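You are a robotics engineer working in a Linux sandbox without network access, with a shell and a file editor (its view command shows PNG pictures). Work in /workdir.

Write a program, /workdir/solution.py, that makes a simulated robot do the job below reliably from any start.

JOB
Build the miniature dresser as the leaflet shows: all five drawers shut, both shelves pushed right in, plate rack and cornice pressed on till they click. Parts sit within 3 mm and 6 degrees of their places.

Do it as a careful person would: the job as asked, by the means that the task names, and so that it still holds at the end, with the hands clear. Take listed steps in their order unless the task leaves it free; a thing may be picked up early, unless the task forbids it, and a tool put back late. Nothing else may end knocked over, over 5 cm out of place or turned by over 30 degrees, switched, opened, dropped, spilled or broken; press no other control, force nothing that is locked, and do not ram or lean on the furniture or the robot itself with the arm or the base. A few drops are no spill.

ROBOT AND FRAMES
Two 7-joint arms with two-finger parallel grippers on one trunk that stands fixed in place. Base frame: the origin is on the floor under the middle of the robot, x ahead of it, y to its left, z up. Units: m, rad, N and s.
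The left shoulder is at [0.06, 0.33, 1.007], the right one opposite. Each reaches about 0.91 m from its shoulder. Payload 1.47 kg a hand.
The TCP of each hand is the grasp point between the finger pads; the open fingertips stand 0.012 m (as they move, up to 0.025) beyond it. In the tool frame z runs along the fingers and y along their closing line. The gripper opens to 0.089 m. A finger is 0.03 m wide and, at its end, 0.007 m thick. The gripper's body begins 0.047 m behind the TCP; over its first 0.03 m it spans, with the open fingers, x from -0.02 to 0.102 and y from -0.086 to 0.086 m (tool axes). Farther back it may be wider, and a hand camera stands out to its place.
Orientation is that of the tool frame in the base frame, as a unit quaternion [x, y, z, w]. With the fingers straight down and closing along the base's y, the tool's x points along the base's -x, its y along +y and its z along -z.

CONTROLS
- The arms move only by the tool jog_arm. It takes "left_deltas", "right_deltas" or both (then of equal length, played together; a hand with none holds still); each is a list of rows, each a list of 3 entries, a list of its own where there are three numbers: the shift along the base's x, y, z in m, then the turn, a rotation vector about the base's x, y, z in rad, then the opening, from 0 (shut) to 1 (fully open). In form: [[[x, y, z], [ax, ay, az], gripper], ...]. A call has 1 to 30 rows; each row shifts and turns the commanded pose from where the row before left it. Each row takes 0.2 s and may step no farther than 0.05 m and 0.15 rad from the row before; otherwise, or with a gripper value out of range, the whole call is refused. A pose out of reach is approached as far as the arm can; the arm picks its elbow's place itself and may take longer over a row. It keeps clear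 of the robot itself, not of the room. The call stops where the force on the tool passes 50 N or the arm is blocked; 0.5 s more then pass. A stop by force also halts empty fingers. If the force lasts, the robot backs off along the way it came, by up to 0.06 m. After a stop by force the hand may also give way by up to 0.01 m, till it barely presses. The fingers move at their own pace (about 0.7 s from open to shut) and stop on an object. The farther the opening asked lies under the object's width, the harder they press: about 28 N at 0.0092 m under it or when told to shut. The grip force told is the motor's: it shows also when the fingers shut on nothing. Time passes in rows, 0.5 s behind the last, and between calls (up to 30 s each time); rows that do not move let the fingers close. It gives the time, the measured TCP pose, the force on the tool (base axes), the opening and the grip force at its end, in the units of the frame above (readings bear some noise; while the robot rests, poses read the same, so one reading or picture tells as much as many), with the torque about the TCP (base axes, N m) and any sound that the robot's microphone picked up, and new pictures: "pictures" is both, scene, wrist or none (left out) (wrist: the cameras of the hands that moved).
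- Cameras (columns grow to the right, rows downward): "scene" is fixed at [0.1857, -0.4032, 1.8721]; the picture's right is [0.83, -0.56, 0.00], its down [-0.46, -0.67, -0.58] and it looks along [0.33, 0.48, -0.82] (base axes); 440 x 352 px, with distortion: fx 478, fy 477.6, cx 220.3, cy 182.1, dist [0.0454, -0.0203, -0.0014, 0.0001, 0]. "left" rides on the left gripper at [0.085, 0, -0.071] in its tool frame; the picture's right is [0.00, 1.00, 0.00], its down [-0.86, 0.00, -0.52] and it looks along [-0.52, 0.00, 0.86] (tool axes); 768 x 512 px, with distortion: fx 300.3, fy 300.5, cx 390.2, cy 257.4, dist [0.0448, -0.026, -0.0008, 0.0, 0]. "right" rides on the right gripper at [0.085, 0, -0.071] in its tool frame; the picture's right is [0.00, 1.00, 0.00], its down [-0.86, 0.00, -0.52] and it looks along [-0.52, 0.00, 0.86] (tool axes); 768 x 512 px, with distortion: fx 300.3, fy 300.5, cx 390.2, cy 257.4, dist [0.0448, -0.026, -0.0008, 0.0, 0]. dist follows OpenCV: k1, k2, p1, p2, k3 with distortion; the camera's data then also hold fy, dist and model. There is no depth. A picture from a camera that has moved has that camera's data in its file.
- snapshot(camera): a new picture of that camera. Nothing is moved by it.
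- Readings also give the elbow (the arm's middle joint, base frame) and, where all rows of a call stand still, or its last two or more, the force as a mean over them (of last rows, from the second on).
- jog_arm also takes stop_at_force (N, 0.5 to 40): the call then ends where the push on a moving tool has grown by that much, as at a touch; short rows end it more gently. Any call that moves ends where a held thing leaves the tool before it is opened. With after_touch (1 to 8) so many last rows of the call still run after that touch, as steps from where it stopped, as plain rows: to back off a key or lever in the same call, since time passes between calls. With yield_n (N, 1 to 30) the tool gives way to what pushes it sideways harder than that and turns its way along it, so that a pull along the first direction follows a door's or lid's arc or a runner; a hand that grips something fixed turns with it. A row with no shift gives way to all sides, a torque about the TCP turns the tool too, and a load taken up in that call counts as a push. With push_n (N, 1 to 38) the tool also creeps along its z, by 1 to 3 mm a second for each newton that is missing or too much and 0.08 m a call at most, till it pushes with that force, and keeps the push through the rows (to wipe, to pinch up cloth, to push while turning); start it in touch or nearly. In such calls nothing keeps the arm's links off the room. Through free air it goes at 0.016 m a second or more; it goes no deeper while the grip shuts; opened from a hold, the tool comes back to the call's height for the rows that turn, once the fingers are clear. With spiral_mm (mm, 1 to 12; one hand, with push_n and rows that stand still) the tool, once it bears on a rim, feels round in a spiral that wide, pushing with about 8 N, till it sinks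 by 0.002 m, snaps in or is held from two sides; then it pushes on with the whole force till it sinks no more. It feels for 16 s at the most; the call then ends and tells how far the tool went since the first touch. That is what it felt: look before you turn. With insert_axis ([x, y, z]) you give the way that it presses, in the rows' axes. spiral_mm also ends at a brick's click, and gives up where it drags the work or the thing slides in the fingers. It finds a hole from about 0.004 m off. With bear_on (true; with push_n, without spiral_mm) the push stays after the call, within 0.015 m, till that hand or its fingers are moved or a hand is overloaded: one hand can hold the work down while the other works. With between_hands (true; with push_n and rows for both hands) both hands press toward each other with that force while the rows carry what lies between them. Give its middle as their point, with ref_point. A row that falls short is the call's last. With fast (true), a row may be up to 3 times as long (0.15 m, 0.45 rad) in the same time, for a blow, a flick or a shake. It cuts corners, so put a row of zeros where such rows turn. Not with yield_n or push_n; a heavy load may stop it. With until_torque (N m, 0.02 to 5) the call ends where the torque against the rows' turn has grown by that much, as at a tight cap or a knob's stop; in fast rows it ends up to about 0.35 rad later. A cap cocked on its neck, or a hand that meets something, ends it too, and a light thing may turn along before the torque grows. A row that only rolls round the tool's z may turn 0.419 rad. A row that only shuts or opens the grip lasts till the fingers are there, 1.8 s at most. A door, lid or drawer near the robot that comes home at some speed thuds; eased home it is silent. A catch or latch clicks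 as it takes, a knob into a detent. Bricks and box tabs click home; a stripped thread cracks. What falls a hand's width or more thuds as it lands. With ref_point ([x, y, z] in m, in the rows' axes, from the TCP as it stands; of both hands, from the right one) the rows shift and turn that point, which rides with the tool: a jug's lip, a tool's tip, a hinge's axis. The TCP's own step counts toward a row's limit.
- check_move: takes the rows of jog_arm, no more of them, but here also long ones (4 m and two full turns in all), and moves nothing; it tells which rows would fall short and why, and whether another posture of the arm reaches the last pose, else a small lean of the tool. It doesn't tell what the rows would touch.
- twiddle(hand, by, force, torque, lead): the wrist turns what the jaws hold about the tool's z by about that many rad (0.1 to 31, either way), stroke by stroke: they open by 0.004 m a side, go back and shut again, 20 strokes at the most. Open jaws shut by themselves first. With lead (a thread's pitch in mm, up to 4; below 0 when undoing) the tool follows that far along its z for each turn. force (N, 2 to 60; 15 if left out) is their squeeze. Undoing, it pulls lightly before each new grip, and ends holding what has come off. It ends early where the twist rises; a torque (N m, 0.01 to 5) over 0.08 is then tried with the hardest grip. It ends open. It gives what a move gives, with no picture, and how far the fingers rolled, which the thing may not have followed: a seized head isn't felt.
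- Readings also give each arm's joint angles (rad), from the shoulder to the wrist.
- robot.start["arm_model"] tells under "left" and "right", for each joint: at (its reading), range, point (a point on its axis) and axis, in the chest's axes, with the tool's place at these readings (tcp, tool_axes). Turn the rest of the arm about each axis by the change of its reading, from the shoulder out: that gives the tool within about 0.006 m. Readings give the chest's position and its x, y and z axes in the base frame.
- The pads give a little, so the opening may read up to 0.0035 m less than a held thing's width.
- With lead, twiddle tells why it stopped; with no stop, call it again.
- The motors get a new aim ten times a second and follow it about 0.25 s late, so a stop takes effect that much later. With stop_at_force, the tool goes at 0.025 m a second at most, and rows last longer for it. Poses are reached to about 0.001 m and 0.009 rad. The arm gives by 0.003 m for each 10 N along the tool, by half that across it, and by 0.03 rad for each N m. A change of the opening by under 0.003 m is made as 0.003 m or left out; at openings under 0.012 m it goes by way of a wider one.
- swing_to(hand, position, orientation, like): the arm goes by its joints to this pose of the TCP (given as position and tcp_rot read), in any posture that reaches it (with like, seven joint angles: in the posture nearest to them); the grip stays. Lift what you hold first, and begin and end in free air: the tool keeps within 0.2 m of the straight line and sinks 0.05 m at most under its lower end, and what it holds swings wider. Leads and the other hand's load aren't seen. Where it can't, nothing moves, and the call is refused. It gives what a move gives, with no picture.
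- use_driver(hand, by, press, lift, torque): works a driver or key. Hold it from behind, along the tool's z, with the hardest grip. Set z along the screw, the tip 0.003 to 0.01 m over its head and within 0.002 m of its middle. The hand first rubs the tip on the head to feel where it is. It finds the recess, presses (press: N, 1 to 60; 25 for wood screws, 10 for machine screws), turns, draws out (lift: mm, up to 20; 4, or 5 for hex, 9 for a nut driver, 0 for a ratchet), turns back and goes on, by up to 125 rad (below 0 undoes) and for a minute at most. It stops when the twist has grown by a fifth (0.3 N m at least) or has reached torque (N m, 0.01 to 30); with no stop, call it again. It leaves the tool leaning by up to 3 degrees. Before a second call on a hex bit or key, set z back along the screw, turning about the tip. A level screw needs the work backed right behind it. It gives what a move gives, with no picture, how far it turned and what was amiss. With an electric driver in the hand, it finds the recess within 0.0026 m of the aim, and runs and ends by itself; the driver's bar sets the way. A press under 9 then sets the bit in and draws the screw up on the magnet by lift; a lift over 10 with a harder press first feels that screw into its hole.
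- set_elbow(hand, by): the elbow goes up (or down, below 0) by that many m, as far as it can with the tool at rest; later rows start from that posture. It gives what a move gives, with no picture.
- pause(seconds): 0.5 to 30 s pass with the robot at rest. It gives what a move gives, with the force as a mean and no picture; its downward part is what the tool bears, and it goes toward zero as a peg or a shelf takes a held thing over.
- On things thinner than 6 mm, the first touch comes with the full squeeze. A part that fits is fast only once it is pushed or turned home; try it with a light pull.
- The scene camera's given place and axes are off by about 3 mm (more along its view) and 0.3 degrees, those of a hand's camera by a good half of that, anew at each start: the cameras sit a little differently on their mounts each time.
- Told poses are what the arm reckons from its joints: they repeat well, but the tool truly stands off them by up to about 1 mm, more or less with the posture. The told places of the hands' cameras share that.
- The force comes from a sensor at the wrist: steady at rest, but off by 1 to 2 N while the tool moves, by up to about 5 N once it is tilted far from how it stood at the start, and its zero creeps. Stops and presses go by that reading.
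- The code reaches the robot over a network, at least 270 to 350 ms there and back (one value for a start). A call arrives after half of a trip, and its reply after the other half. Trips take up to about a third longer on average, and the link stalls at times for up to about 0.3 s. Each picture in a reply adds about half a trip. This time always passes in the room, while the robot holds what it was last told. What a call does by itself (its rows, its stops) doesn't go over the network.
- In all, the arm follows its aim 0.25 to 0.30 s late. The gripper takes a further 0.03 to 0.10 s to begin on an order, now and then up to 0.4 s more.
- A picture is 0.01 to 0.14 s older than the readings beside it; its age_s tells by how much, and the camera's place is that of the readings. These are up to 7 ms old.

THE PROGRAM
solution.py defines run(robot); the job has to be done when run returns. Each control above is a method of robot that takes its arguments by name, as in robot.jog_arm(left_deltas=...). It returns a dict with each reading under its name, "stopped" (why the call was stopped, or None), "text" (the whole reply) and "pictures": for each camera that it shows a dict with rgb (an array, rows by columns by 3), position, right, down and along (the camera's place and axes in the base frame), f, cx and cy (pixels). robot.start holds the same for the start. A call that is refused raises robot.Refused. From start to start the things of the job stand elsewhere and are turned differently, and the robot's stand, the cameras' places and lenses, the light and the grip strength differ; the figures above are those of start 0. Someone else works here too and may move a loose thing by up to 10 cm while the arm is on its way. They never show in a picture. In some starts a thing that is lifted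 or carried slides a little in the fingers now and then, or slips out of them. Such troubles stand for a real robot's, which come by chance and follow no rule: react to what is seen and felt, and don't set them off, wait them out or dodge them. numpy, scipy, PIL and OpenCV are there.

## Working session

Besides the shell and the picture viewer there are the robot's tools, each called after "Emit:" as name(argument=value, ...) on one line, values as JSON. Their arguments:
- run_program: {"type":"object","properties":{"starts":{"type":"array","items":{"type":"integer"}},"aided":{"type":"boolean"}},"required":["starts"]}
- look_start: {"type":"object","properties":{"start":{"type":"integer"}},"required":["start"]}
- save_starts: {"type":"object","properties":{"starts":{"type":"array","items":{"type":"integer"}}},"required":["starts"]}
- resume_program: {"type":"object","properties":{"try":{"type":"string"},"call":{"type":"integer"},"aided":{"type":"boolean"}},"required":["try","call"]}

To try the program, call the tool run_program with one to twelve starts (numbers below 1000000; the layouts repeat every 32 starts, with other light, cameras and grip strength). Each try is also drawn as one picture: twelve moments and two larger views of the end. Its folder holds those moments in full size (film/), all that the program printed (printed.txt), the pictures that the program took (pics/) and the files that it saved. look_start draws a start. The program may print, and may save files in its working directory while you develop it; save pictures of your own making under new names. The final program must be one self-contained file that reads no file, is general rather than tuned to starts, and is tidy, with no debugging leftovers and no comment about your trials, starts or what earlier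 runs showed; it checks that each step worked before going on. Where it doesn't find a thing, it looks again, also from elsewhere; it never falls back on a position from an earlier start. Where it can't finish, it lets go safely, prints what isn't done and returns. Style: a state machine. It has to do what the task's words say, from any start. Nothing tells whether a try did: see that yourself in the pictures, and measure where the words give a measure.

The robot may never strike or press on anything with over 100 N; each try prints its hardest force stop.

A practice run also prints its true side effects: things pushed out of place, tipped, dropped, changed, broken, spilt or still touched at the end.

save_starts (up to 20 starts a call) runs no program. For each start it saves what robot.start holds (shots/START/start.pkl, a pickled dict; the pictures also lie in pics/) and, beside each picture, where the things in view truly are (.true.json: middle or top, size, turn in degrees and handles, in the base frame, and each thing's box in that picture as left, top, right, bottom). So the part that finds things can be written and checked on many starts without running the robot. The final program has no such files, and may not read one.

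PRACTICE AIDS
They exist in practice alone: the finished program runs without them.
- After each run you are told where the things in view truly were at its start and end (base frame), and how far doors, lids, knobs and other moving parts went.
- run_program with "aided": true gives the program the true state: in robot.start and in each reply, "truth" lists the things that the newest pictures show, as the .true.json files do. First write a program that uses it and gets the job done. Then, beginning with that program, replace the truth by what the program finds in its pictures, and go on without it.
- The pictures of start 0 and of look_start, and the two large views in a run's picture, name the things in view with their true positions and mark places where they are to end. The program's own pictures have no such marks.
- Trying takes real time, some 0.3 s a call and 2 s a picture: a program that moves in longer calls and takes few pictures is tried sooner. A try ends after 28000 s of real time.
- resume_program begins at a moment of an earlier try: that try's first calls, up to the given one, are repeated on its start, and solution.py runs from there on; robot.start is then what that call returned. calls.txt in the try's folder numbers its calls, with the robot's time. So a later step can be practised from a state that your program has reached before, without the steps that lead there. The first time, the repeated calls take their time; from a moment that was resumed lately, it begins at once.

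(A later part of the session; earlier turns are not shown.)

```bash
cd /workdir; cat src/10_math.py src/20_shape.py src/25_blocks.py src/30_fit.py
```

```text
import collections
import copy
import enum
import functools
import itertools
from types import SimpleNamespace

import cv2
import numpy as np
from scipy.sparse.csgraph import dijkstra
from scipy.spatial import ConvexHull, cKDTree
from scipy.spatial.transform import Rotation

MM = 0.001
DEG = np.pi / 180
EX, EY, EZ = np.eye(3)


# ---------------------------------------------------------------- poses (4 x 4)

def unit(v):
    v = np.asarray(v, float)
    return v / np.linalg.norm(v)


def pose(p=(0, 0, 0), R=None):
    T = np.eye(4)
    T[:3, 3] = p
    if R is not None:
        T[:3, :3] = R
    return T


def shift(x=0.0, y=0.0, z=0.0):
    return pose((x, y, z))


def turn(vector):
    return pose(R=cv2.Rodrigues(np.asarray(vector, float))[0])


def inv(T):
    return pose(-T[:3, :3].T @ T[:3, 3], T[:3, :3].T)


def apply(T, points):
    return np.asarray(points) @ T[:3, :3].T + T[:3, 3]


def rotvec(R):
    return Rotation.from_matrix(R[:3, :3]).as_rotvec()


def upright(x, y, z, yaw):
    return shift(x, y, z) @ turn(EZ * yaw)


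def heading(v):
    return np.arctan2(v[1], v[0])


def level(angle):
    return np.array([np.cos(angle), np.sin(angle), 0.0])


def wrap(angle):
    return (angle + np.pi) % (2 * np.pi) - np.pi


def axes(z, y):
    """The rotation with this z axis whose y axis is nearest to the given one."""
    z = unit(z)
    y = unit(np.asarray(y, float) - z * np.dot(y, z))
    return np.column_stack([np.cross(y, z), y, z])


def moved(T, by):
    return pose(by) @ T


def turned_about(T, point, vector):
    return pose(point) @ turn(vector) @ pose(-np.asarray(point)) @ T


def gap(A, B):
    """The distance and the angle between two poses."""
    return np.linalg.norm(A[:3, 3] - B[:3, 3]), np.linalg.norm(rotvec(A[:3, :3] @ B[:3, :3].T))


def near(A, B, mm, degrees):
    distance, angle = gap(A, B)
    return distance < mm * MM and angle < degrees * DEG


def blend(A, B, s):
    R = turn(rotvec(B[:3, :3] @ A[:3, :3].T) * s)[:3, :3] @ A[:3, :3]
    return pose(A[:3, 3] + s * (B[:3, 3] - A[:3, 3]), R)


def nudge(T, step):
    """T shifted and turned in its own axes by the six numbers of step."""
    return T @ pose(step[:3], turn(step[3:])[:3, :3])


def offset(A, B):
    """The step with which nudge takes A to B."""
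    D = inv(A) @ B
    return np.concatenate([D[:3, 3], rotvec(D)])


def placed(poses, points):
    """The points at each of the poses."""
    return points @ poses[:, :3, :3].transpose(0, 2, 1) + poses[:, None, :3, 3]


# ---------------------------------------------------------------- shapes

def box(x0, x1, y0, y1, z0, z1):
    return np.array(list(itertools.product((x0, x1), (y0, y1), (z0, z1))), float)


def hull(*point_sets):
    return np.vstack(point_sets)


def mirrored(points):
    return points * (-1, 1, 1)


def facets(points):
    """The planes of a convex solid and its edges, as pairs of point numbers."""
    planes = []
    for plane in ConvexHull(points).equations:
        if not any(np.allclose(plane, other, atol=1e-7) for other in planes):
            planes.append(plane)
    planes = np.array(planes)
    on = np.abs(points @ planes[:, :3].T + planes[:, 3]) < 1e-7
    corners = np.flatnonzero(on.sum(1) >= 3)
    return planes, [(a, b) for a, b in itertools.combinations(corners, 2)
                    if (on[a] & on[b]).sum() >= 2 and np.abs(points[a] - points[b]).max() > 1e-7]


class Shape:
    """A union of coloured convex solids (given in mm), with points along the edges that show."""

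    def __init__(self, solids, spacing=2.0):
        self.solids = [points * MM for points, _ in solids]
        self.colours = [colour for _, colour in solids]
        found = [facets(points) for points in self.solids]
        self.planes = np.zeros((len(found), 10, 4))
        self.planes[..., 3] = -1
        rows = []
        for k, (planes, edges) in enumerate(found):
            self.planes[k, :len(planes)] = planes
            for a, b in edges:
                A, B = self.solids[k][a], self.solids[k][b]
                count = max(1, round(np.linalg.norm(B - A) / (spacing * MM)))
                for s in (np.arange(count) + 0.5) / count:
                    rows.append([*(A + s * (B - A)), *unit(B - A)])
        rows = np.array(rows)
        keep = self.true_edges(rows[:, :3], rows[:, 3:])
        self.points, self.dirs = rows[keep, :3], rows[keep, 3:]
        self.measure()

    def measure(self):
        corners = np.vstack(self.solids)
        self.low, self.high = corners.min(0), corners.max(0)
        self.centre, self.half = (self.low + self.high) / 2, (self.high - self.low) / 2

    def joined(self, other, by):
        """This shape together with another one that is shifted by a vector."""
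        both, planes = copy.copy(self), other.planes.copy()
        planes[..., 3] -= planes[..., :3] @ by
        both.solids, both.colours = self.solids + [solid + by for solid in other.solids], self.colours + other.colours
        both.points, both.dirs = np.vstack([self.points, other.points + by]), np.vstack([self.dirs, other.dirs])
        both.planes = np.vstack([self.planes, planes])
        both.measure()
        return both

    def corners(self, margin=0.0):
        return box(*np.column_stack([self.low - margin, self.high + margin]).ravel())

    def depth_inside(self, points):
        """How deep each point lies in each solid; below zero outside."""
        return -(points @ self.planes[..., :3].reshape(-1, 3).T + self.planes[..., 3].ravel()).reshape(
            len(points), *self.planes.shape[:2]).max(2)

    def true_edges(self, points, dirs):
        """Keeps outer corners and changes of colour; drops seams and buried edges."""
        u = np.cross(dirs, unit((0.31, 0.57, 0.76)))
        u /= np.linalg.norm(u, axis=1, keepdims=True)
        v = np.cross(dirs, u)
        numbers = np.unique(self.colours, return_inverse=True)[1] + 1
        ring = np.zeros((len(points), 36), int)
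        for i, a in enumerate(np.arange(36) * 10 * DEG):
            inside = self.depth_inside(points + 0.05 * MM * (np.cos(a) * u + np.sin(a) * v)) > -1e-9
            ring[:, i] = np.where(inside.any(1), numbers[inside.argmax(1)], 0)
        empty = ring == 0
        rim = np.where(~empty & (np.roll(empty, 1, 1) | np.roll(empty, -1, 1)), ring, 0)
        two_colours = rim.max(1) != np.where(rim > 0, rim, 99).min(1)
        keep = (empty.sum(1) > 19) | (two_colours & (empty.sum(1) > 4))
        for i, j in sorted(cKDTree(points).query_pairs(0.9 * MM)):
            same_line = np.linalg.norm(np.cross(points[i] - points[j], dirs[i])) < 1e-6
            if keep[i] and same_line and abs(dirs[i] @ dirs[j]) > 0.999:
                keep[j] = False
        return keep

    def spans(self, origins, rays, shrink=0.0):
        """Where rays enter and leave each solid, in units of their length."""
        normals = self.planes[..., :3].reshape(-1, 3).T
        shape = (len(rays), *self.planes.shape[:2])
        speed = (rays @ normals).reshape(shape)
        height = (np.atleast_2d(origins) @ normals + self.planes[..., 3].ravel() + shrink).reshape(-1, *shape[1:])
        speed = np.where(np.abs(speed) < 1e-12, 1e-12, speed)
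        t = -height / speed
        return np.where(speed < 0, t, -np.inf).max(2), np.where(speed > 0, t, np.inf).min(2)

    def hides(self, eye, points, shrink=0.04 * MM):
        """Which points this shape hides from the eye, all in the shape's own frame."""
        enter, leave = self.spans(eye, points - eye, shrink)
        return ((enter < leave) & (enter < 1) & (leave > 0)).any(1)

    def first_hit(self, eye, rays):
        """The number of the solid that each ray meets first (-1 for none), and how far along."""
        enter, leave = self.spans(eye, rays)
        enter = np.where((enter < leave) & (enter > 0), enter, np.inf)
        return np.where(np.isfinite(enter.min(1)), enter.argmin(1), -1), enter.min(1)


class Blocks:
    """Boxes with rounded edges, for telling what would be touched and what is hidden."""

    def __init__(self, rows=()):
        """Each row holds a pose, the three half sizes and the rounding."""
        self.rows = list(rows)
        self.poses = np.reshape([row[0] for row in self.rows], (-1, 4, 4))
        self.halves = np.reshape([row[1] for row in self.rows], (-1, 3))
        self.rounds = np.array([row[2] for row in self.rows], float)

    @staticmethod
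    def of(*limits):
        """From the limits x0, x1, y0, y1, z0, z1 of each box, in mm."""
        pairs = np.reshape(limits, (-1, 3, 2)) * MM
        return Blocks((pose(pair.mean(1)), np.ptp(pair, axis=1) / 2, 0.0) for pair in pairs)

    @staticmethod
    def rod(a, b, radius):
        frame = pose((a + b) / 2, axes(b - a, (0.31, 0.57, 0.76)))
        return Blocks([(frame, (0, 0, np.linalg.norm(b - a) / 2), radius)])

    def __add__(self, other):
        return Blocks(self.rows + other.rows)

    def at(self, T, grown=0.0):
        return Blocks((T @ frame, half, rounding + grown) for frame, half, rounding in self.rows)

    def local(self, points, which=slice(None)):
        poses = self.poses[which]
        turned = points.astype(np.float32) @ poses[:, :3, :3].transpose(1, 2, 0).reshape(3, -1).astype(np.float32)
        origins = np.einsum("bi,bij->jb", poses[:, :3, 3], poses[:, :3, :3]).astype(np.float32)
        return turned.reshape(len(points), 3, len(poses)) - origins

    def distance(self, points, which=slice(None)):
        """From each point to each box; below zero inside."""
        out = np.abs(self.local(points, which)) - self.halves[which].T.astype(np.float32)
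        deepest = np.minimum(np.maximum(np.maximum(out[:, 0], out[:, 1]), out[:, 2]), 0)
        out = np.maximum(out, 0) ** 2
        return np.sqrt(out[:, 0] + out[:, 1] + out[:, 2]) + deepest - self.rounds[which]

    def clearance(self, centres, radii, enough=0.05):
        """For each row of balls, the least gap to any box."""
        gaps = np.full(len(centres), enough)
        for start in range(0, len(centres) if self.rows else 0, 24):
            some = centres[start:start + 24]
            middle = some.mean(1)
            extent = (np.linalg.norm(some - middle[:, None], axis=2) + radii).max(1)
            near = (self.distance(middle) < extent[:, None] + enough).any(0)
            if near.any():
                found = self.distance(some.reshape(-1, 3), near).min(1).reshape(some.shape[:2]) - radii
                gaps[start:start + 24] = np.minimum(enough, found.min(1))
        return gaps

    def hides(self, eye, points):
        if not self.rows:
            return np.zeros(len(points), bool)
        start = self.local(eye[None])
        ray = self.local(points) - start
        ray[np.abs(ray) < 1e-9] = 1e-9
        size = (self.halves.T + self.rounds).astype(np.float32)
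        one, two = (-size - start) / ray, (size - start) / ray
        enter, leave = np.minimum(one, two).max(1), np.maximum(one, two).min(1)
        return ((enter < leave) & (enter < 1) & (enter > 0)).any(1)

    def balls(self, least=3 * MM, most=22 * MM):
        """Centres and radii of balls that fill the boxes."""
        centres, radii = [], []
        for frame, half, rounding in self.rows:
            radius = np.clip(min(half), least, most)
            lines = [np.linspace(-1, 1, int(np.ceil(1.3 * (h - radius) / radius)) + 1) * (h - radius) if h > radius
                     else [0.0] for h in half]
            centres.extend(apply(frame, list(itertools.product(*lines))))
            radii.extend([1.1 * radius + rounding] * (len(centres) - len(radii)))
        return np.array(centres), np.array(radii)


# ---------------------------------------------------------------- fitting shapes to pictures

class View:
    """A picture with its camera, and with the hands as they stood when it was taken."""

    def __init__(self, picture, camera, tools=None, screens=Blocks()):
        self.image = cv2.GaussianBlur(np.asarray(picture["rgb"], np.float32), (0, 0), 0.6)
        self.focus = np.array([picture["f"], picture.get("fy", picture["f"])])
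        self.centre = np.array([picture["cx"], picture["cy"]])
        self.dist = picture.get("dist", np.zeros(5))
        self.camera, self.tools, self.screens, self.table = camera, tools, screens, None
        steps = np.linalg.norm(self.image[::4, 1:] - self.image[::4, :-1], axis=2)
        self.grain = max(1.0, float(np.median(steps)))

    def pixels(self, q):
        """Where points in the camera's frame fall in the picture."""
        depth = np.maximum(q[..., 2], 1e-6)
        x, y = q[..., 0] / depth, q[..., 1] / depth
        k1, k2, p1, p2, k3 = self.dist
        r2 = x * x + y * y
        near = np.minimum(r2, 2.2)
        swell = 1 + near * (k1 + near * (k2 + near * k3))
        return np.stack([x * swell + 2 * p1 * x * y + p2 * (near + 2 * x * x),
                         y * swell + p1 * (near + 2 * y * y) + 2 * p2 * x * y], -1) * self.focus + self.centre

    def inside(self, q, border=4):
        uv = self.pixels(q)
        size = np.array(self.image.shape[1::-1])
        return ((q[..., 2] > 0.02) & (np.hypot(q[..., 0], q[..., 1]) < 1.4 * q[..., 2])
                & (uv > border).all(-1) & (uv < size - 1 - border).all(-1))

    def shows(self, points, things=()):
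        """Which points of the room are in the picture, and hidden by no hand and no given thing."""
        seen = self.inside(apply(inv(self.camera), points))
        for thing in things:
            if seen.any():
                back = inv(thing.pose_in(self))
                seen[seen] = ~thing.shape.hides(apply(back, self.camera[:3, 3]), apply(back, points[seen]))
        seen[seen] = ~self.screens.hides(self.camera[:3, 3], points[seen])
        return seen

    def sample(self, uv):
        uv = np.atleast_3d(uv).astype(np.float32) if uv.ndim == 3 else uv[None].astype(np.float32)
        return cv2.remap(self.image, uv[..., 0], uv[..., 1], cv2.INTER_CUBIC, borderMode=cv2.BORDER_REPLICATE)

    def colours(self, points):
        if not len(points):
            return np.zeros((0, 3))
        return np.maximum(self.sample(self.pixels(apply(inv(self.camera), points)))[0], 1)


class Thing:
    """A shape and its pose: in the room, or in the tool's frame while a hand holds it."""

    def __init__(self, shape, T):
        self.shape, self.T, self.hand = shape, T, None

    def pose_in(self, view):
        return view.tools[self.hand] @ self.T if self.hand else self.T

    def at(self, T):
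        other = copy.copy(self)
        other.T = T
        return other


class Trace:
    """The edge points of one thing that one view should show."""

    def __init__(self, thing, view, others=(), limit=700):
        self.thing, self.view = thing, view
        shape = thing.shape
        seen = view.shows(apply(thing.pose_in(view), shape.points), [thing, *others])
        self.points, self.dirs = shape.points[seen], shape.dirs[seen]
        self.place(view.camera)
        self.weight = np.clip(self.stretch / 500, 0, 1)
        a, b = cKDTree(self.uv).query_pairs(4.0, output_type="ndarray").T
        apart = np.abs(((self.uv[a] - self.uv[b]) * self.normal[a]).sum(1))
        crowded = (apart > 0.4) & (apart < 2.6) & (np.abs((self.normal[a] * self.normal[b]).sum(1)) > 0.95)
        self.weight[np.union1d(a[crowded], b[crowded])] *= 0.25
        some = slice(None, None, max(1, int(np.ceil(len(self.points) / limit))))
        self.points, self.dirs, self.weight = self.points[some], self.dirs[some], self.weight[some]
        self.place(view.camera)

    def place(self, camera):
        """Projects the points; also how each moves across its edge as the thing or the camera moves."""
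        M = inv(camera) @ self.thing.pose_in(self.view)
        q = apply(M, self.points)
        self.uv = self.view.pixels(q)
        slopes = np.stack([self.view.pixels(q + 1e-5 * e) - self.uv for e in np.eye(3)], 2) / 1e-5
        along = np.einsum("nij,nj->ni", slopes, self.dirs @ M[:3, :3].T)
        self.stretch = np.linalg.norm(along, axis=1) + 1e-9
        self.tangent = along / self.stretch[:, None]
        self.normal = self.tangent[:, ::-1] * (-1, 1)
        across = np.einsum("ni,nij->nj", self.normal, slopes)
        own = across @ M[:3, :3]
        self.by_thing = np.hstack([own, np.cross(self.points, own)])
        self.by_camera = -np.hstack([across, np.cross(q, across)])

    def edges(self, reach):
        """Looks across each edge, every half pixel: the offsets, and each step's place and strength."""
        offsets = np.arange(-reach - 1, reach + 1.1, 0.5)
        line = self.uv[:, None] + self.normal[:, None] * offsets[:, None]
        profile = sum(self.view.sample(line + self.tangent[:, None] * s) for s in (-2, -0.7, 0.7, 2)) / 4
        slope = np.linalg.norm(profile[:, 2:] - profile[:, :-2], axis=2)
        before, here, after = slope[:, :-2], slope[:, 1:-1], slope[:, 2:]
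        strength = np.where((here > before) & (here >= after), here ** 2 / (here ** 2 + (1.8 * self.view.grain) ** 2), 0)
        strength *= here > 0.35 * cv2.dilate(slope, np.ones((1, 11)))[:, 1:-1]
        fine = 0.25 * (before - after) / np.minimum(before - 2 * here + after, -1e-6)
        return offsets[2:-2], offsets[2:-2] + np.clip(fine, -0.25, 0.25), strength

    def match(self, reach):
        """For each point the offset of the likeliest edge, and its strength."""
        _, places, strength = self.edges(reach)
        best = (strength * np.exp(-0.5 * (places / (0.6 * reach)) ** 2)).argmax(1)
        rows = np.arange(len(best))
        return places[rows, best], strength[rows, best]


def traces_of(thing, views, others=(), limit=700):
    traces = [Trace(thing, view, [o for o in others if o is not thing], limit) for view in views]
    return [trace for trace in traces if len(trace.points) >= 6]


def support(thing, views, others=(), slack=0.9):
    """The share of a thing's edges that the pictures show where they should be."""
    total = found = 0.0
    for trace in traces_of(thing, views, others, 400):
        places, strength = trace.match(2)
        found += (trace.weight * strength * np.exp(-0.5 * (places / slack) ** 2)).sum()
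        total += trace.weight.sum()
    return found / (total + 4)


def search(thing, views, spread, others=(), count=1200):
    """Moves a thing, within the six spreads (own axes), to where most of its edges show."""
    traces = traces_of(thing, views, others, max(120, 500 // len(views)))
    if not traces:
        return
    rates = np.vstack([trace.by_thing for trace in traces]) * spread
    weight = np.concatenate([trace.weight for trace in traces])
    scale = max(1.0, np.sqrt((rates ** 2).sum(1).mean()))
    reach = int(min(45, np.percentile(np.abs(rates).sum(1), 90) + 3))
    peaks = np.vstack([trace.edges(reach)[2] for trace in traces]).astype(np.float32)
    random = np.random.default_rng(0)
    steps = random.uniform(-1, 1, (count, 6))
    steps[0] = 0
    for blur in (0.16 * scale, 0.09 * scale, 0.04 * scale, 0.0):
        blur = max(blur, 0.8)
        table = peaks.copy()
        for k in range(1, min(int(5 * blur) + 1, peaks.shape[1])):
            fade = np.float32(np.exp(-0.5 * (k / 2 / blur) ** 2))
            table[:, k:] = np.maximum(table[:, k:], fade * peaks[:, :-k])
            table[:, :-k] = np.maximum(table[:, :-k], fade * peaks[:, k:])
        table = (table - table.mean(1, keepdims=True)) * weight[:, None]
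        cells = np.clip(np.rint(2 * (steps @ rates.T + reach)).astype(int), 0, table.shape[1] - 1)
        scores = table[np.arange(len(table)), cells].sum(1)
        best = steps[np.argsort(-scores)[:count // 30]]
        steps = np.clip(np.vstack([best, np.repeat(best, 20, 0) + random.normal(0, blur / scale, (20 * len(best), 6))]), -1.2, 1.2)
    thing.T = nudge(thing.T, best[0] * spread)


def refine(things, views, spreads, others=(), priors=None, wobble=None, reaches=(3, 2, 1.5, 1.5)):
    """Fits the things together. Each is drawn toward its prior pose as its six spreads allow.

    With wobble, each camera may be off by that much (m). Returns each thing's remaining doubt.
    """
    priors = priors or [thing.T.copy() for thing in things]
    everything = [*things, *(other for other in others if other not in things)]
    n = len(things)
    stiffness = 1 / np.concatenate([*spreads, *[np.repeat([wobble or 1e-7, 2.5 * (wobble or 1e-7)], 3)] * len(views)]) ** 2
    slips = np.zeros((len(views), 6))
    for i, reach in enumerate(reaches):
        if i in (0, 2):
            traces = [(k, trace) for k, thing in enumerate(things) for trace in traces_of(thing, views, everything)]
        H = np.diag(stiffness)
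        g = stiffness * np.concatenate([*(offset(thing.T, prior) for thing, prior in zip(things, priors)), -slips.ravel()])
        rows = []
        for k, trace in traces:
            v = views.index(trace.view)
            trace.place(nudge(trace.view.camera, slips[v]))
            places, strength = trace.match(reach)
            weight = trace.weight * strength
            J = np.zeros((len(places), len(g)))
            J[:, 6 * k:6 * k + 6], J[:, 6 * (n + v):6 * (n + v) + 6] = trace.by_thing, trace.by_camera
            rows.append((J, places, weight * min(1, 60 / (weight.sum() + 1e-9)) / 0.35 ** 2))
        step, normal = np.zeros(len(g)), H
        if rows:
            J, places, weight = (np.concatenate(part) for part in zip(*rows))
            for _ in range(4):
                robust = weight / (1 + ((places - J @ step) / (reach / 3)) ** 2)
                normal = H + J.T @ (J * robust[:, None])
                step = np.linalg.solve(normal, g + J.T @ (robust * places))
        for k, thing in enumerate(things):
            thing.T = nudge(thing.T, step[6 * k:6 * k + 6])
        slips += step[6 * n:].reshape(-1, 6)
    return np.sqrt(np.diag(np.linalg.inv(normal)))[:6 * n].reshape(n, 6)


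def spread(mm, degrees):
    """Six spreads from shifts in mm and turns in degrees, each one number or three."""
    return np.concatenate([np.ones(3) * mm * MM, np.ones(3) * degrees * DEG]) + 1e-7


def lying(thing, mm, degrees):
    """A thing's six spreads, from shifts and turns that are given in the room's axes."""
    shares = np.abs(thing.T[:3, :3].T)
    return spread(shares @ np.broadcast_to(mm, 3), shares @ np.broadcast_to(degrees, 3))
```

```bash
cd /workdir; cat src/35_find.py src/40_arm.py src/45_hand.py src/48_parts.py
```

```text
# ---------------------------------------------------------------- finding shapes in pictures

def edge_field(view):
    """For each pixel a complex number: how clear an edge is there, and twice the heading that it has if level."""
    gx, gy = (cv2.Sobel(view.image, cv2.CV_32F, *order, scale=0.125) for order in ((1, 0), (0, 1)))
    tensor = (gx * gx - gy * gy).sum(2) + 2j * (gx * gy).sum(2)
    size = np.abs(tensor).astype(np.float32) + 1e-6
    clear = size / (size + (1.2 * view.grain) ** 2) * size / cv2.dilate(size, np.ones((3, 3)))
    across = np.sqrt(tensor / size)
    rows, columns = np.indices(size.shape)
    x, y = (columns - view.centre[0]) / view.focus[0], (rows - view.centre[1]) / view.focus[1]
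    normal = np.stack([across.real, across.imag, -x * across.real - y * across.imag], -1) @ view.camera[:2, :3].T
    field = -(normal[..., 0] + 1j * normal[..., 1]) ** 2
    field *= clear / (np.abs(field) + 1e-9)
    return np.dstack([field.real, field.imag]).astype(np.float32)


class Relief:
    """The edges of some views, laid over a level grid at any height."""

    def __init__(self, views, low, high, rim, cell=2 * MM):
        self.views, self.cell, self.low = views, cell, np.asarray(low[:2]) - rim
        self.rim = round(rim / cell)
        self.shape = tuple(np.rint((np.asarray(high[:2]) + rim - self.low) / cell).astype(int))
        self.spots = np.moveaxis(np.indices(self.shape), 0, -1) * cell + self.low
        self.fields, self.layers = [self.prepare(view) for view in views], {}

    def prepare(self, view):
        """A view's widened edges, with a weight that is zero where a hand is in the way."""
        middle = np.append(self.spots.mean((0, 1)), TABLE_TOP)
        blur = np.clip(0.8 * self.cell * view.focus[0] / np.linalg.norm(view.camera[:3, 3] - middle), 1, 2.5)
        field = cv2.GaussianBlur(edge_field(view), (0, 0), blur) * (1.6 * blur)
        field /= np.maximum(1, np.linalg.norm(field, axis=2, keepdims=True))
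        height, width = field.shape[:2]
        uv = np.moveaxis(np.mgrid[2:height:4, 2:width:4][::-1], 0, -1)
        rays = np.dstack([(uv - view.centre) / view.focus, np.ones(uv.shape[:2])]).reshape(-1, 3)
        free = ~view.screens.hides(view.camera[:3, 3], apply(view.camera, rays * 2))
        free = cv2.resize(free.reshape(uv.shape[:2]).astype(np.float32), (width, height))[..., None]
        return np.dstack([field * free, free]).astype(np.float32)

    def layer(self, number):
        if number not in self.layers:
            points = np.dstack([self.spots, np.full(self.shape, number * self.cell)])[::4, ::4]
            total = np.zeros((*self.shape, 3), np.float32)
            to_fine = np.float32([[4, 0, 0], [0, 4, 0]])
            for view, field in zip(self.views, self.fields):
                q = apply(inv(view.camera), points)
                sharpness = np.minimum(1, (self.cell * view.focus[0] / np.linalg.norm(q, axis=2) / 2) ** 2)
                coarse = np.dstack([view.pixels(q), sharpness * (np.hypot(q[..., 0], q[..., 1]) < 1.5 * q[..., 2])])
                fine = cv2.warpAffine(np.clip(coarse, -1e4, 1e4).astype(np.float32), to_fine, self.shape[::-1],
                                      borderMode=cv2.BORDER_REPLICATE)
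                total += cv2.remap(field, fine[..., 0], fine[..., 1], cv2.INTER_LINEAR) * fine[..., 2:]
            self.layers[number] = np.ascontiguousarray(np.moveaxis(total[..., :2] / (total[..., 2:] + 0.05), 2, 0))
        return self.layers[number]

    def candidates(self, shape, rest, yaws, count):
        """The likeliest poses of a shape that lies as in rest, but shifted and turned; each with a score."""
        points, dirs = apply(rest, shape.points), shape.dirs @ rest[:3, :3].T
        eyes = apply(inv(rest), [rest[:3, 3] + 0.3 * EZ + 0.15 * level(a) for a in np.arange(5) * 72 * DEG])
        shown = np.mean([~shape.hides(eye, shape.points) for eye in eyes], 0) > 0.7
        usable = np.flatnonzero(shown & (np.abs(dirs[:, 2]) < 0.5))
        usable = np.random.default_rng(0).permutation(usable)[:70]
        points, slants = points[usable], 2 * np.arctan2(dirs[usable, 1], dirs[usable, 0])
        layers = [self.layer(round(z / self.cell)) for z in points[:, 2]]
        rows, columns = np.array(self.shape) - 2 * self.rim
        best, best_yaw = np.full((rows, columns), -np.inf, np.float32), np.zeros((rows, columns))
        for yaw in yaws:
            score = np.zeros((rows, columns), np.float32)
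            cells = np.clip(np.rint(apply(turn(EZ * yaw), points)[:, :2] / self.cell).astype(int), -self.rim, self.rim) + self.rim
            for layer, (i, j), slant in zip(layers, cells, slants + 2 * yaw):
                for plane, share in zip(layer, (np.cos(slant), np.sin(slant))):
                    cv2.scaleAdd(plane[i:i + rows, j:j + columns], share, score, score)
            best_yaw[score > best] = yaw
            best = np.maximum(best, score)
        peaks = np.argwhere(best == cv2.dilate(best, np.ones((9, 9))))
        peaks = peaks[np.argsort(-best[tuple(peaks.T)])[:count]]
        return [(best[i, j] / len(points), upright(*self.spots[i + self.rim, j + self.rim], 0, best_yaw[i, j]) @ rest) for i, j in peaks]


# Each colour's warmth and greenness, taken against the table's, and how much the warmth varies.
TINTS = {"table": (0.0, 0.0, 0.08), "green": (0.29, 0.125, 0.1), "white": (0.39, 0.0, 0.1), "beige": (0.55, 0.025, 0.11),
         "yellow": (0.77, 0.075, 0.14), "brown": (0.85, 0.01, 0.15), "tan": (0.75, 0.02, 0.17)}


def tint(colours):
    red, green, blue = np.log(colours + 6).T
    return np.column_stack([red - blue, green - (red + blue) / 2])


def table_tint(view, bench):
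    """The tint of the bare table in a view, or None if too little of it shows."""
    spots = apply(bench, np.random.default_rng(0).uniform((0, -1, 0), (0.4, 0, 0), (1500, 3)))
    tints = tint(view.colours(spots[view.shows(spots)]))
    bluest = tints[tints[:, 0] < min(-0.1, np.percentile(tints[:, 0], 60))] if len(tints) else tints
    return np.median(bluest, 0) if len(bluest) > 60 else None


def colour_votes(thing, view, others, frame=None):
    """For each pixel on a thing, how much its colour speaks for the thing (up to 1) or against it (down to -1)."""
    T = thing.pose_in(view)
    q = apply(inv(view.camera) @ (T if frame is None else frame), thing.shape.corners(5 * MM))
    if q[:, 2].min() < 0.02:
        return np.zeros(0)
    step = max(1 / view.focus[0], np.ptp(q[:, :2] / q[:, 2:], axis=0).prod() ** 0.5 / 90)
    x, y = (np.arange(max(-1.3, line.min()), min(1.3, line.max()), step) for line in (q[:, :2] / q[:, 2:]).T)
    rays = np.stack(np.meshgrid(x, y, [1.0]), -1).reshape(-1, 3)
    own = inv(T) @ view.camera
    solids, depth = thing.shape.first_hit(own[:3, 3], rays @ own[:3, :3].T)
    spots = apply(view.camera, rays[solids >= 0] * depth[solids >= 0, None])
    seen = view.shows(spots, [other for other in others if other is not thing])
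    colours = view.colours(spots[seen])
    tints = tint(colours) - view.table

    def density(expected):
        return np.exp(-0.5 * (((tints[:, 0] - expected[..., 0]) / expected[..., 2]) ** 2 + ((tints[:, 1] - expected[..., 1]) / 0.035) ** 2))
    expected = np.array([TINTS[colour] for colour in thing.shape.colours])[solids[solids >= 0][seen]]
    odds = np.log(density(expected) + 0.02) - np.log(2 * density(np.array(TINTS["table"])) + 0.15)
    return np.clip(odds / 2, -1, 1) * (colours.max(1) > 18) * (colours.max(1) < 250)


def rating(thing, views, others):
    """How well edges and colours agree with a thing: about 1 where it is there, under 0.7 where it isn't."""
    votes = np.concatenate([colour_votes(thing, view, others) for view in views])
    return support(thing, views, others, 1.2) + 0.3 * votes.sum() / (np.abs(votes).sum() + 5)


def facing_votes(thing, twin, view, others):
    """How much more a view speaks for a thing as it is than for the same thing turned by twin."""
    def votes(one, frame):
        total = 0.5 * colour_votes(one, view, others, frame).sum()
        for trace in traces_of(one, [view], others, 9999):
            places, strength = trace.match(2)
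            total += (trace.weight * (strength * np.exp(-0.5 * (places / 1.2) ** 2) - 0.55)).sum()
        return total

    margins = []
    for T in (thing.T, thing.T @ twin):
        one = thing.at(T)
        refine([one], [view], [spread(1, 1)], others, reaches=(2, 1.5))
        margins.append(votes(one, one.pose_in(view)) - votes(one.at(one.T @ twin), one.pose_in(view)))
    return (margins[0] - margins[1]) / 2


# ---------------------------------------------------------------- arm kinematics

def spin(axis, angles):
    """Rotations about the y (1) or z (2) axis, one for each angle."""
    c, s = np.cos(angles), np.sin(angles)
    R = np.zeros(np.shape(angles) + (3, 3))
    i, j = (axis + 1) % 3, (axis + 2) % 3
    R[..., axis, axis], R[..., i, i], R[..., j, j], R[..., j, i], R[..., i, j] = 1, c, c, s, -s
    return R


class Arm:
    """Forward and inverse kinematics. Straightened, the joints turn about z, y, z, y, z, y, z."""

    AXES = (2, 1, 2, 1, 2, 1, 2)

    def __init__(self, model, chest):
        T, points, self.sign = np.eye(4), [], np.ones(7)
        for i, (axis, point, at) in enumerate(zip(model["axis"], model["point"], model["at"])):
            points.append(apply(T, point))
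            self.sign[i] = np.sign((T[:3, :3] @ axis)[self.AXES[i]])
            T = T @ turned_about(np.eye(4), point, -at * unit(axis))
        tool = T @ pose(model["tcp"], np.transpose(model["tool_axes"]))
        self.shoulder = np.asarray(chest) + points[0]
        self.upper, self.fore, self.hand = ((b - a) * (1, 0, 1) for a, b in (
            (points[0], points[3]), (points[3], points[5]), (points[5], tool[:3, 3])))
        self.tool_axes = np.round(tool[:3, :3])
        self.low, self.high = np.transpose(model["range"])

    def frames(self, q):
        """For rows of joint angles: each link's axes, the elbow, the wrist and the tool's pose."""
        q = np.atleast_2d(q) * self.sign
        R = [spin(2, q[:, 0])]
        for i in range(1, 7):
            R.append(R[-1] @ spin(self.AXES[i], q[:, i]))
        elbow = self.shoulder + R[2] @ self.upper
        wrist = elbow + R[3] @ self.fore
        tool = np.tile(np.eye(4), (len(q), 1, 1))
        tool[:, :3, :3], tool[:, :3, 3] = R[6] @ self.tool_axes, wrist + R[5] @ self.hand
        return R, elbow, wrist, tool

    def tool(self, q):
        return self.frames(q)[3][0]

    def slack(self, q):
        """How far the nearest joint is from its end; a straight elbow counts as an end."""
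        q = np.atleast_2d(q)
        return np.minimum(np.minimum(q - self.low, self.high - q).min(1), q[:, 3] - 0.42)

    def postures(self, T, step=2 * DEG):
        """All the ways to reach a tool pose, sampled along the last joint."""
        q7 = np.arange(self.low[6], self.high[6], step)
        R6 = T[:3, :3] @ self.tool_axes.T @ spin(2, -q7)
        reach = T[:3, 3] - R6 @ self.hand - self.shoulder
        length = np.linalg.norm(reach, axis=1)
        a, b = np.linalg.norm(self.upper), np.linalg.norm(self.fore)
        bend = (length ** 2 - a * a - b * b) / (2 * a * b)
        q4 = np.arccos(np.clip(bend, -1, 1)) + np.arctan2(*self.upper[::2]) - np.arctan2(*self.fore[::2])
        reach4 = spin(1, -q4) @ self.upper + self.fore
        reach6 = np.einsum("nji,nj->ni", R6, reach)
        lean = reach4[:, 2] / np.hypot(reach6[:, 0], reach6[:, 2])
        ok = (np.abs(bend) < 1) & (np.abs(lean) < 1)
        q4, q7, R6, reach4, reach6, lean = (v[ok] for v in (q4, q7, R6, reach4, reach6, lean))
        found = []
        for side in (1, -1):
            q6 = np.arctan2(-reach6[:, 0], reach6[:, 2]) + side * np.arccos(lean)
            reach5 = np.einsum("nij,nj->ni", spin(1, q6), reach6)
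            q5 = np.arctan2(0, reach4[:, 0]) - np.arctan2(reach5[:, 1], reach5[:, 0])
            R3 = R6 @ spin(1, -q6) @ spin(2, -q5) @ spin(1, -q4)
            for flip in (1, -1):
                q1 = np.arctan2(flip * R3[:, 1, 2], flip * R3[:, 0, 2])
                q2 = flip * np.arccos(np.clip(R3[:, 2, 2], -1, 1))
                q3 = np.arctan2(flip * R3[:, 2, 1], -flip * R3[:, 2, 0])
                found.append(np.column_stack([q1, q2, q3, q4, q5, q6, q7]))
        q = (np.vstack(found) * self.sign - self.low) % (2 * np.pi) + self.low
        return q[self.slack(q) > 0]

    def jacobian(self, q):
        R, elbow, wrist, tool = self.frames(q)
        tip = tool[:, :3, 3]
        pivots = [self.shoulder] * 3 + [elbow, wrist, wrist, tip]
        about = np.stack([R[i][:, :, self.AXES[i]] * self.sign[i] for i in range(7)], 1)
        levers = np.stack([tip - p for p in pivots], 1)
        return np.concatenate([np.cross(about, levers), about], 2).transpose(0, 2, 1), tool

    def follow(self, q, poses):
        """The joint angles on the way through tool poses, from each row of q, moving least.

        Also tells for each row whether all the poses are reached.
        """
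        q = np.atleast_2d(q).copy()
        track, ok = [], np.ones(len(q), bool)
        for T in poses:
            for _ in range(3):
                J, tool = self.jacobian(q)
                D = T[:3, :3] @ tool[:, :3, :3].transpose(0, 2, 1)
                error = np.hstack([T[:3, 3] - tool[:, :3, 3], (D[:, (2, 0, 1), (1, 2, 0)] - D[:, (1, 2, 0), (2, 0, 1)]) / 2])
                Jt = J.transpose(0, 2, 1)
                q += np.clip((Jt @ np.linalg.solve(J @ Jt + 1e-4 * np.eye(6), error[..., None]))[..., 0], -0.3, 0.3)
            ok &= np.abs(error).max(1) < 2 * MM
            track.append(q.copy())
        return np.stack(track, 1), ok


# ---------------------------------------------------------------- the hand

OPEN = 0.0888
MOUNT = pose((0.085, 0, -0.071), axes((-0.517, 0, 0.856), (-0.856, 0, -0.517)))


def tip(width):
    """How far the fingertips stand beyond the TCP at this opening."""
    return np.sqrt(0.055 ** 2 - (width / 2 - 0.009) ** 2) - 0.0307


@functools.lru_cache(None)
def hand_blocks(width_mm):
    """The finger blades, and the rest of the hand, in the tool's frame."""
    y, z = width_mm / 2, tip(width_mm * MM) / MM
    blade = Blocks.of((-16, 16, y, y + 7, z - 39, z), (-10, 10, y + 5, y + 14, z - 39, z - 9))
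    links = Blocks.of((-18, 18, y, y + 22, z - 56, z - 37), (-16, 16, y + 5, y + 33, z - 72, z - 54),
                      (-13, 13, 30, 52 + 0.78 * y, -88, z - 68))
    body = Blocks.of((-28, 28, -48, 48, -85, -49), (-38, 38, -50, 50, -155, -80), (-57, -33, -17, 17, -120, -85),
                     (70, 110, -22, 22, -102, -64), (35, 80, -15, 15, -135, -95))
    other = turn(EZ * np.pi)
    wrist = Blocks.rod(-0.17 * EZ, -0.26 * EZ, 0.042)
    return blade + blade.at(other), links + links.at(other) + body + wrist


def hand_shape(width):
    return sum(hand_blocks(round(width / MM)), Blocks())


@functools.lru_cache(None)
def hand_balls(width_mm):
    blades, rest = hand_blocks(width_mm)
    bulk = Blocks(rest.rows[:-1]).at(np.eye(4), 3 * MM)
    wrist = np.outer(np.linspace(-0.17, -0.27, 4), EZ), np.full(4, 0.05)
    return tuple(np.concatenate(part) for part in zip(blades.balls(), bulk.balls(), wrist))


def finger_outline(width):
    """The edges of both fingers that stand out in the hand's own camera."""
    y = width / MM / 2
    ends = np.array([((-14.3, y, 6), (-14.3, y, -23)), ((-12, y, 10.25), (11, y, 10.25)),
                     ((14.5, y + 3.2, 11), (14.5, y + 6, 11)), ((16, y + 7.1, 7), (16, y + 7.1, -1))]) * MM
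    lines = list(zip([*ends, *ends * (1, -1, 1)], (20, 16, 6, 10) * 2))
    return SimpleNamespace(points=np.vstack([np.linspace(a, b, n) for (a, b), n in lines]),
                           dirs=np.vstack([[unit(b - a)] * n for (a, b), n in lines]),
                           hides=lambda eye, points: np.zeros(len(points), bool))


# ---------------------------------------------------------------- the parts (mm; x across, front toward -y, z up)

class Kind:
    """A kind of part: its looks, its bulk, the ways in which it can lie and where it can be pinched.

    A pinch is the axis along which the fingers close, the box (mm) that they close on, and a cost.
    Turned end for end about its middle (mm), a part looks nearly the same.
    """

    def __init__(self, name, solids, blocks, pinches=(), middle=(0, 0, 0), spacing=2.0):
        self.name, self.shape, self.blocks, self.pinches = name, Shape(solids, spacing), blocks, list(pinches)
        self.middle, self.bulk = np.array(middle) * MM, Blocks([(pose(self.shape.centre), self.shape.half, 0.0)])
        volumes = [ConvexHull(solid).volume for solid in self.shape.solids]
        self.weight_point = np.average([solid.min(0) + solid.max(0) for solid in self.shape.solids], 0, volumes) / 2

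    def joined(self, other, seat):
        """This kind with a part of another kind fixed to it."""
        both = copy.copy(self)
        both.shape, both.blocks = self.shape.joined(other.shape, seat[:3, 3]), self.blocks + other.blocks.at(seat)
        both.bulk = self.bulk + other.bulk.at(seat)
        for cached in ("corners", "balls", "grips", "rests"):
            vars(both).pop(cached, None)
        return both

    def corners(self):
        points = np.vstack(self.shape.solids)
        return points[ConvexHull(points).vertices]

    def balls(self):
        return self.blocks.balls(4 * MM, 12 * MM)

    def grips(self):
        return [grip for axis, limits, cost in self.pinches for grip in grips_on(self, axis, np.reshape(limits, (3, 2)) * MM, cost)]

    def laid(self, down):
        """Its pose on the plane z = 0 with this side down and its middle over the origin."""
        T = pose(R=axes(-np.asarray(down, float), EY if abs(down[1]) < 0.7 else EZ).T)
        middle = apply(T, self.shape.centre)
        return moved(T, (-middle[0], -middle[1], -apply(T, self.corners)[:, 2].min()))

    def rests(self):
        """The poses in which it stays lying, the upright one first."""
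        found = [self.laid(-EZ)]
        for plane in facets(self.corners)[0]:
            T = self.laid(plane[:3])
            points, weight = apply(T, self.corners), apply(T, self.weight_point)
            foot = ConvexHull(points[points[:, 2] < 0.3 * MM, :2]).equations
            steady = -(foot[:, :2] @ weight[:2] + foot[:, 2]).max() > 0.14 * weight[2]
            if steady and all(plane[:3] @ other[2, :3] > -0.99 for other in found):
                found.append(T)
        return found


def grips_on(kind, axis, limits, cost):
    """The tool poses, in a part's frame, in which the pads get enough of a pinch and the hand clears the part.

    Grips with the same slant differ only in where they take hold.
    """
    closing, (u, v) = np.eye(3)[axis], [i for i in range(3) if i != axis]
    sizes, middle = np.ptp(limits, axis=1), limits.mean(1)
    width, most = sizes[axis], min(sizes[u], 0.028) * min(sizes[v], 0.028)
    spots = np.tile(middle, (24 * 24, 1))
    spots[:, [u, v]] += (np.array(list(itertools.product(np.arange(24), repeat=2))) - 11.5) / 24 * sizes[[u, v]]
    grips = []
    for angle in np.arange(24) * 15 * DEG:
        R = axes(np.cos(angle) * np.eye(3)[u] + np.sin(angle) * np.eye(3)[v], closing)
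        local = (spots - middle) @ R
        span = np.abs(local[:, 0]).max() + 8 * MM
        for side in np.linspace(-span, span, 2 * int(np.ceil(span / min(0.012, span / 5))) + 1):
            under = np.abs(local[:, 0] - side) < 0.014
            for depth in local[under, 2].min() + np.array([6, 9, 12, 16, 21, 27]) * MM if under.any() else ():
                held = under & (local[:, 2] < depth - 1 * MM) & (local[:, 2] > depth - 0.037)
                share = min(1, held.mean() * sizes[u] * sizes[v] / most)
                if share > 0.18:
                    lever = np.linalg.norm((spots[held].mean(0) - kind.weight_point)[[u, v]])
                    for flip in (0, np.pi):
                        T = pose(middle + R @ (side, 0, depth - tip(width)), R) @ turn(EZ * flip)
                        grips.append(SimpleNamespace(T=T, width=width, slant=(axis, round(width / MM), angle, flip),
                                                     cost=cost + 2.5 * (1 - share) ** 2 + 20 * lever))
    poses = np.array([grip.T for grip in grips])
    centres, radii = (np.concatenate(pair) for pair in zip(*(hand_balls(round(width / MM + more)) for more in (4, 10))))
    free = np.min([kind.blocks.clearance(placed(poses @ shift(z=-back), centres), radii, 0.004) for back in (0, 0.02)], 0)
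    return [grip for grip, room in zip(grips, free) if room > 1.2 * MM]


def both_sides(*solids):
    return [*solids, *((mirrored(points), colour) for points, colour in solids)]


def make_base():
    green, top = "green", "yellow"
    solids = [(box(-58.8, 58.8, -25.5, 25.5, 64.2, 70), top), (box(-60.1, 60.1, -22.5, 20.5, 11, 14), green),
              (box(-60.1, 60.1, -22.5, 20.5, 41, 44), green), (box(-60.1, 60.1, -22.5, 20.5, 61, 64.2), green),
              (box(-1.5, 1.5, -22.5, 20.5, 14, 41), green), (box(-60.1, 60.1, 20.5, 23.5, 11, 64.2), green),
              (box(-60.1, 60.1, -20.7, -17.7, 4, 11), green)]
    solids += both_sides((box(58.8, 63.3, -25.5, 0.2, 64.2, 70), top), (box(58.8, 63.3, 18.7, 25.5, 64.2, 70), top),
                         (box(63.3, 68.1, -25.5, 25.5, 64.2, 70), top), (box(60.1, 64, -22.5, 23.5, 0, 64.2), green),
                         (box(19, 22, -22.5, 20.5, 44, 61), green))
    return Kind("base", solids, Blocks.of((-64, 64, -22.5, 23.5, 0, 64), (-68, 68, -25.5, 25.5, 64, 70)),
                [(1, (-35, 35, -25.5, 25.5, 64, 70), 0), (2, (-50, 50, -17, 23, 11, 70), 2)], (0, 0, 35))


def make_drawer(name, w, h):
    def ring(radius, y):
        return [(radius * np.cos(a), y, h / 2 + radius * np.sin(a)) for a in np.arange(4) * np.pi / 2 + np.pi / 4]
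    solids = [(box(-w, w, 0, 3.2, 0, h), "beige"), (box(3.1 - w, w - 3.1, 3.2, 39.3, 0, 2.5), "beige"),
              (hull(box(-w, w, 39.3, 39.3, 0, h), box(1.3 - w, w - 1.3, 42.4, 42.4, 1.2, h - 1.3)), "beige"),
              *both_sides((box(w - 3.1, w, 3.2, 39.3, 0, h), "beige")), (hull(ring(2.9, -2.8), ring(2.9, -6.2)), "brown")]
    blocks = Blocks.of((-w, w, 0, 3.2, 0, h), (-w, w, 39.3, 42.4, 0, h), (-w, 3.1 - w, 0, 42.4, 0, h),
                       (w - 3.1, w, 0, 42.4, 0, h), (-w, w, 0, 42.4, 0, 2.5), (-2.5, 2.5, -6.3, 0, h / 2 - 2.5, h / 2 + 2.5))
    pinches = [(0, (-w, w, 0, 39, 0, h), 0), (1, (-w, w, 0, 42.4, 1, h - 1), 0.5), (2, (-w, w, 0, 39, 0, h), 1)]
    return Kind(name, solids, blocks, pinches, (0, 21.2, h / 2), 1.5)


def make_rack():
    def runner(z0, z1, flare0, flare1):
        return hull(box(58, 61, -14, -14, z0 + flare0, z1 - flare1), box(58, 61, -11.6, 11, z0, z1)), "green"
    solids = [(box(-61, 61, 11, 14, 0, 96), "white"), (box(-58, 58, -14, -11, 87, 96), "green")]
    solids += both_sides((box(61, 64, -14, 14, 0, 96), "green"), runner(0, 30.1, 0, 1.1), runner(33.8, 58.1, 1.1, 1.1),
                         runner(61.8, 96, 1.1, 0), (hull(box(59, 63, -9, 9, -4, 0), box(60.2, 61.8, -7.8, 7.8, -6, -6)), "green"))
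    blocks = Blocks.of((-64, -58, -14, 14, 0, 96), (58, 64, -14, 14, 0, 96), (-61, 61, 11, 14, 0, 96),
                       (-58, 58, -14, -11, 87, 96), (-63, -59, -9, 9, -6, 0), (59, 63, -9, 9, -6, 0))
    pinches = [(1, (-50, 50, -14, 14, 87, 96), 0), (1, (-50, 50, 11, 14, 0, 96), 0.5),
               (1, (-64, -58, -14, 14, 10, 96), 1), (1, (58, 64, -14, 14, 10, 96), 1),
               (0, (-64, -58, -14, 11, 10, 80), 1), (0, (58, 64, -14, 11, 10, 80), 1)]
    return Kind("plate rack", solids, blocks, pinches, (0, 0, 48))


def make_shelf():
    solids = [(hull(box(-60.6, 60.6, 0, 22, 0, 3.1), box(-59.6, 59.6, 24.3, 24.3, 0, 3.1)), "yellow"),
              (box(-57, 57, 0, 3, 3.1, 11), "green")]
    return Kind("shelf", solids, Blocks.of((-60.6, 60.6, 0, 24.3, 0, 3.1), (-57, 57, 0, 3, 0, 11)),
                [(1, (-59, 59, 0, 24.3, 0, 3.1), 0), (2, (-57, 57, 0, 3, 0, 11), 0), (1, (-57, 57, 0, 3, 3.1, 11), 0)],
                (0, 12.15, 1.5), 1.5)


def make_cornice():
    solids = [(hull(box(-65, 65, -15, 14, 0, 0), box(-70, 70, -20, 14, 5, 13)), "green"),
              (hull(box(-57.7, 57.7, -10.7, 10.7, -4, 0), box(-56.5, 56.5, -9.5, 9.5, -6, -6)), "tan")]
    return Kind("cornice", solids, Blocks.of((-70, 70, -20, 14, 0, 13), (-57.7, 57.7, -10.7, 10.7, -6, 0)),
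                [(1, (-60, 60, -20, 14, 5, 13), 0), (2, (-56, 56, -9.5, 9.5, -6, 13), 0.5)], (0, -3, 9))


BASE, RACK, SHELF, CORNICE = make_base(), make_rack(), make_shelf(), make_cornice()
WIDE, SMALL = make_drawer("wide drawer", 28.85, 26.1), make_drawer("small drawer", 18.6, 16.15)
KIT = {BASE: 1, RACK: 1, CORNICE: 1, SHELF: 2, WIDE: 2, SMALL: 3}


class Slot:
    """A part's place on the base, and the way along which it goes there; further out than free (mm) it is loose."""

    def __init__(self, name, kind, place, way, free):
        self.name, self.kind, self.seat, self.way, self.free = name, kind, pose(np.array(place) * MM), way, free * MM
        self.pressed = way[2] < 0
        self.nose = kind.corners[kind.corners @ way > (kind.corners @ way).max() - 1 * MM]

    def out(self, distance):
        return moved(self.seat, -distance * self.way)


# In the order of the leaflet.
SLOTS = [Slot("left wide drawer", WIDE, (-30.75, -22.3, 14.4), EY, 42.4), Slot("right wide drawer", WIDE, (30.75, -22.3, 14.4), EY, 42.4),
         Slot("left small drawer", SMALL, (-41, -22.3, 44.4), EY, 42.4), Slot("middle small drawer", SMALL, (0, -22.3, 44.4), EY, 42.4),
         Slot("right small drawer", SMALL, (41, -22.3, 44.4), EY, 42.4), Slot("plate rack", RACK, (0, 9.5, 70), -EZ, 6),
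         Slot("lower shelf", SHELF, (0, -3.8, 100.4), EY, 25), Slot("upper shelf", SHELF, (0, -3.8, 128.4), EY, 25),
         Slot("cornice", CORNICE, (0, 9.5, 166), -EZ, 6)]

# The table with the holders that are screwed to it, from the front left corner of its top.
BENCH = Kind("table", [(box(0, 520, -1320, 0, -28, 0), "blue"), (box(96, 201, -688, -564, 0, 4.5), "tan"),
                       (box(236, 284, -705.5, -545.5, 0, 4.5), "tan"), (box(91, 316, -874.5, -758, 0, 4.5), "tan"),
                       (box(131, 268, -1091, -914, 0, 4.5), "tan")], Blocks.of((0, 520, -1320, 0, -100, 0)), spacing=8.0)
HOLDERS = Blocks.of((96, 201, -688, -564, 0, 4.5), (102, 194, -668, -660, 0, 13), (102, 194, -592, -584, 0, 13),
                    (236, 284, -705.5, -545.5, 0, 4.5), (246, 274, -692.5, -680.5, 0, 12), (246, 274, -570.5, -558.5, 0, 12),
                    (91, 316, -874.5, -758, 0, 4.5))
# The other kit, the walls, the window sill and the door's lever.
SURROUNDINGS = Blocks.of((102, 305, -860, -772, 0, 26), (131, 268, -1091, -914, 0, 30), (315, 470, -1095, -900, 0, 150),
                         (60, 330, -1320, -1110, 0, 130), (-1000, 600, 22, 200, -730, 1500), (535, 700, -1500, 100, -730, 1500),
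                         (490, 600, -1500, -100, 110, 200), (-190, -70, -30, 50, 255, 325))
LEAFLET = Kind("leaflet", [(apply(turn(-30 * DEG * EX), box(-210, 210, 0, 1, 3, 300)), "white")],
               Blocks.of((-211, 211, -1, 12, 0, 302)).at(turn(-30 * DEG * EX)) + Blocks.of((-211, 211, 10, 170, 0, 6)), spacing=6.0)
LEAFLET_NEAR = upright(0.305, -0.356, 0, -90 * DEG)
STAND = Blocks.of((-200, 170, -470, 470, 600, 745))
TABLE_TOP = 0.73
```

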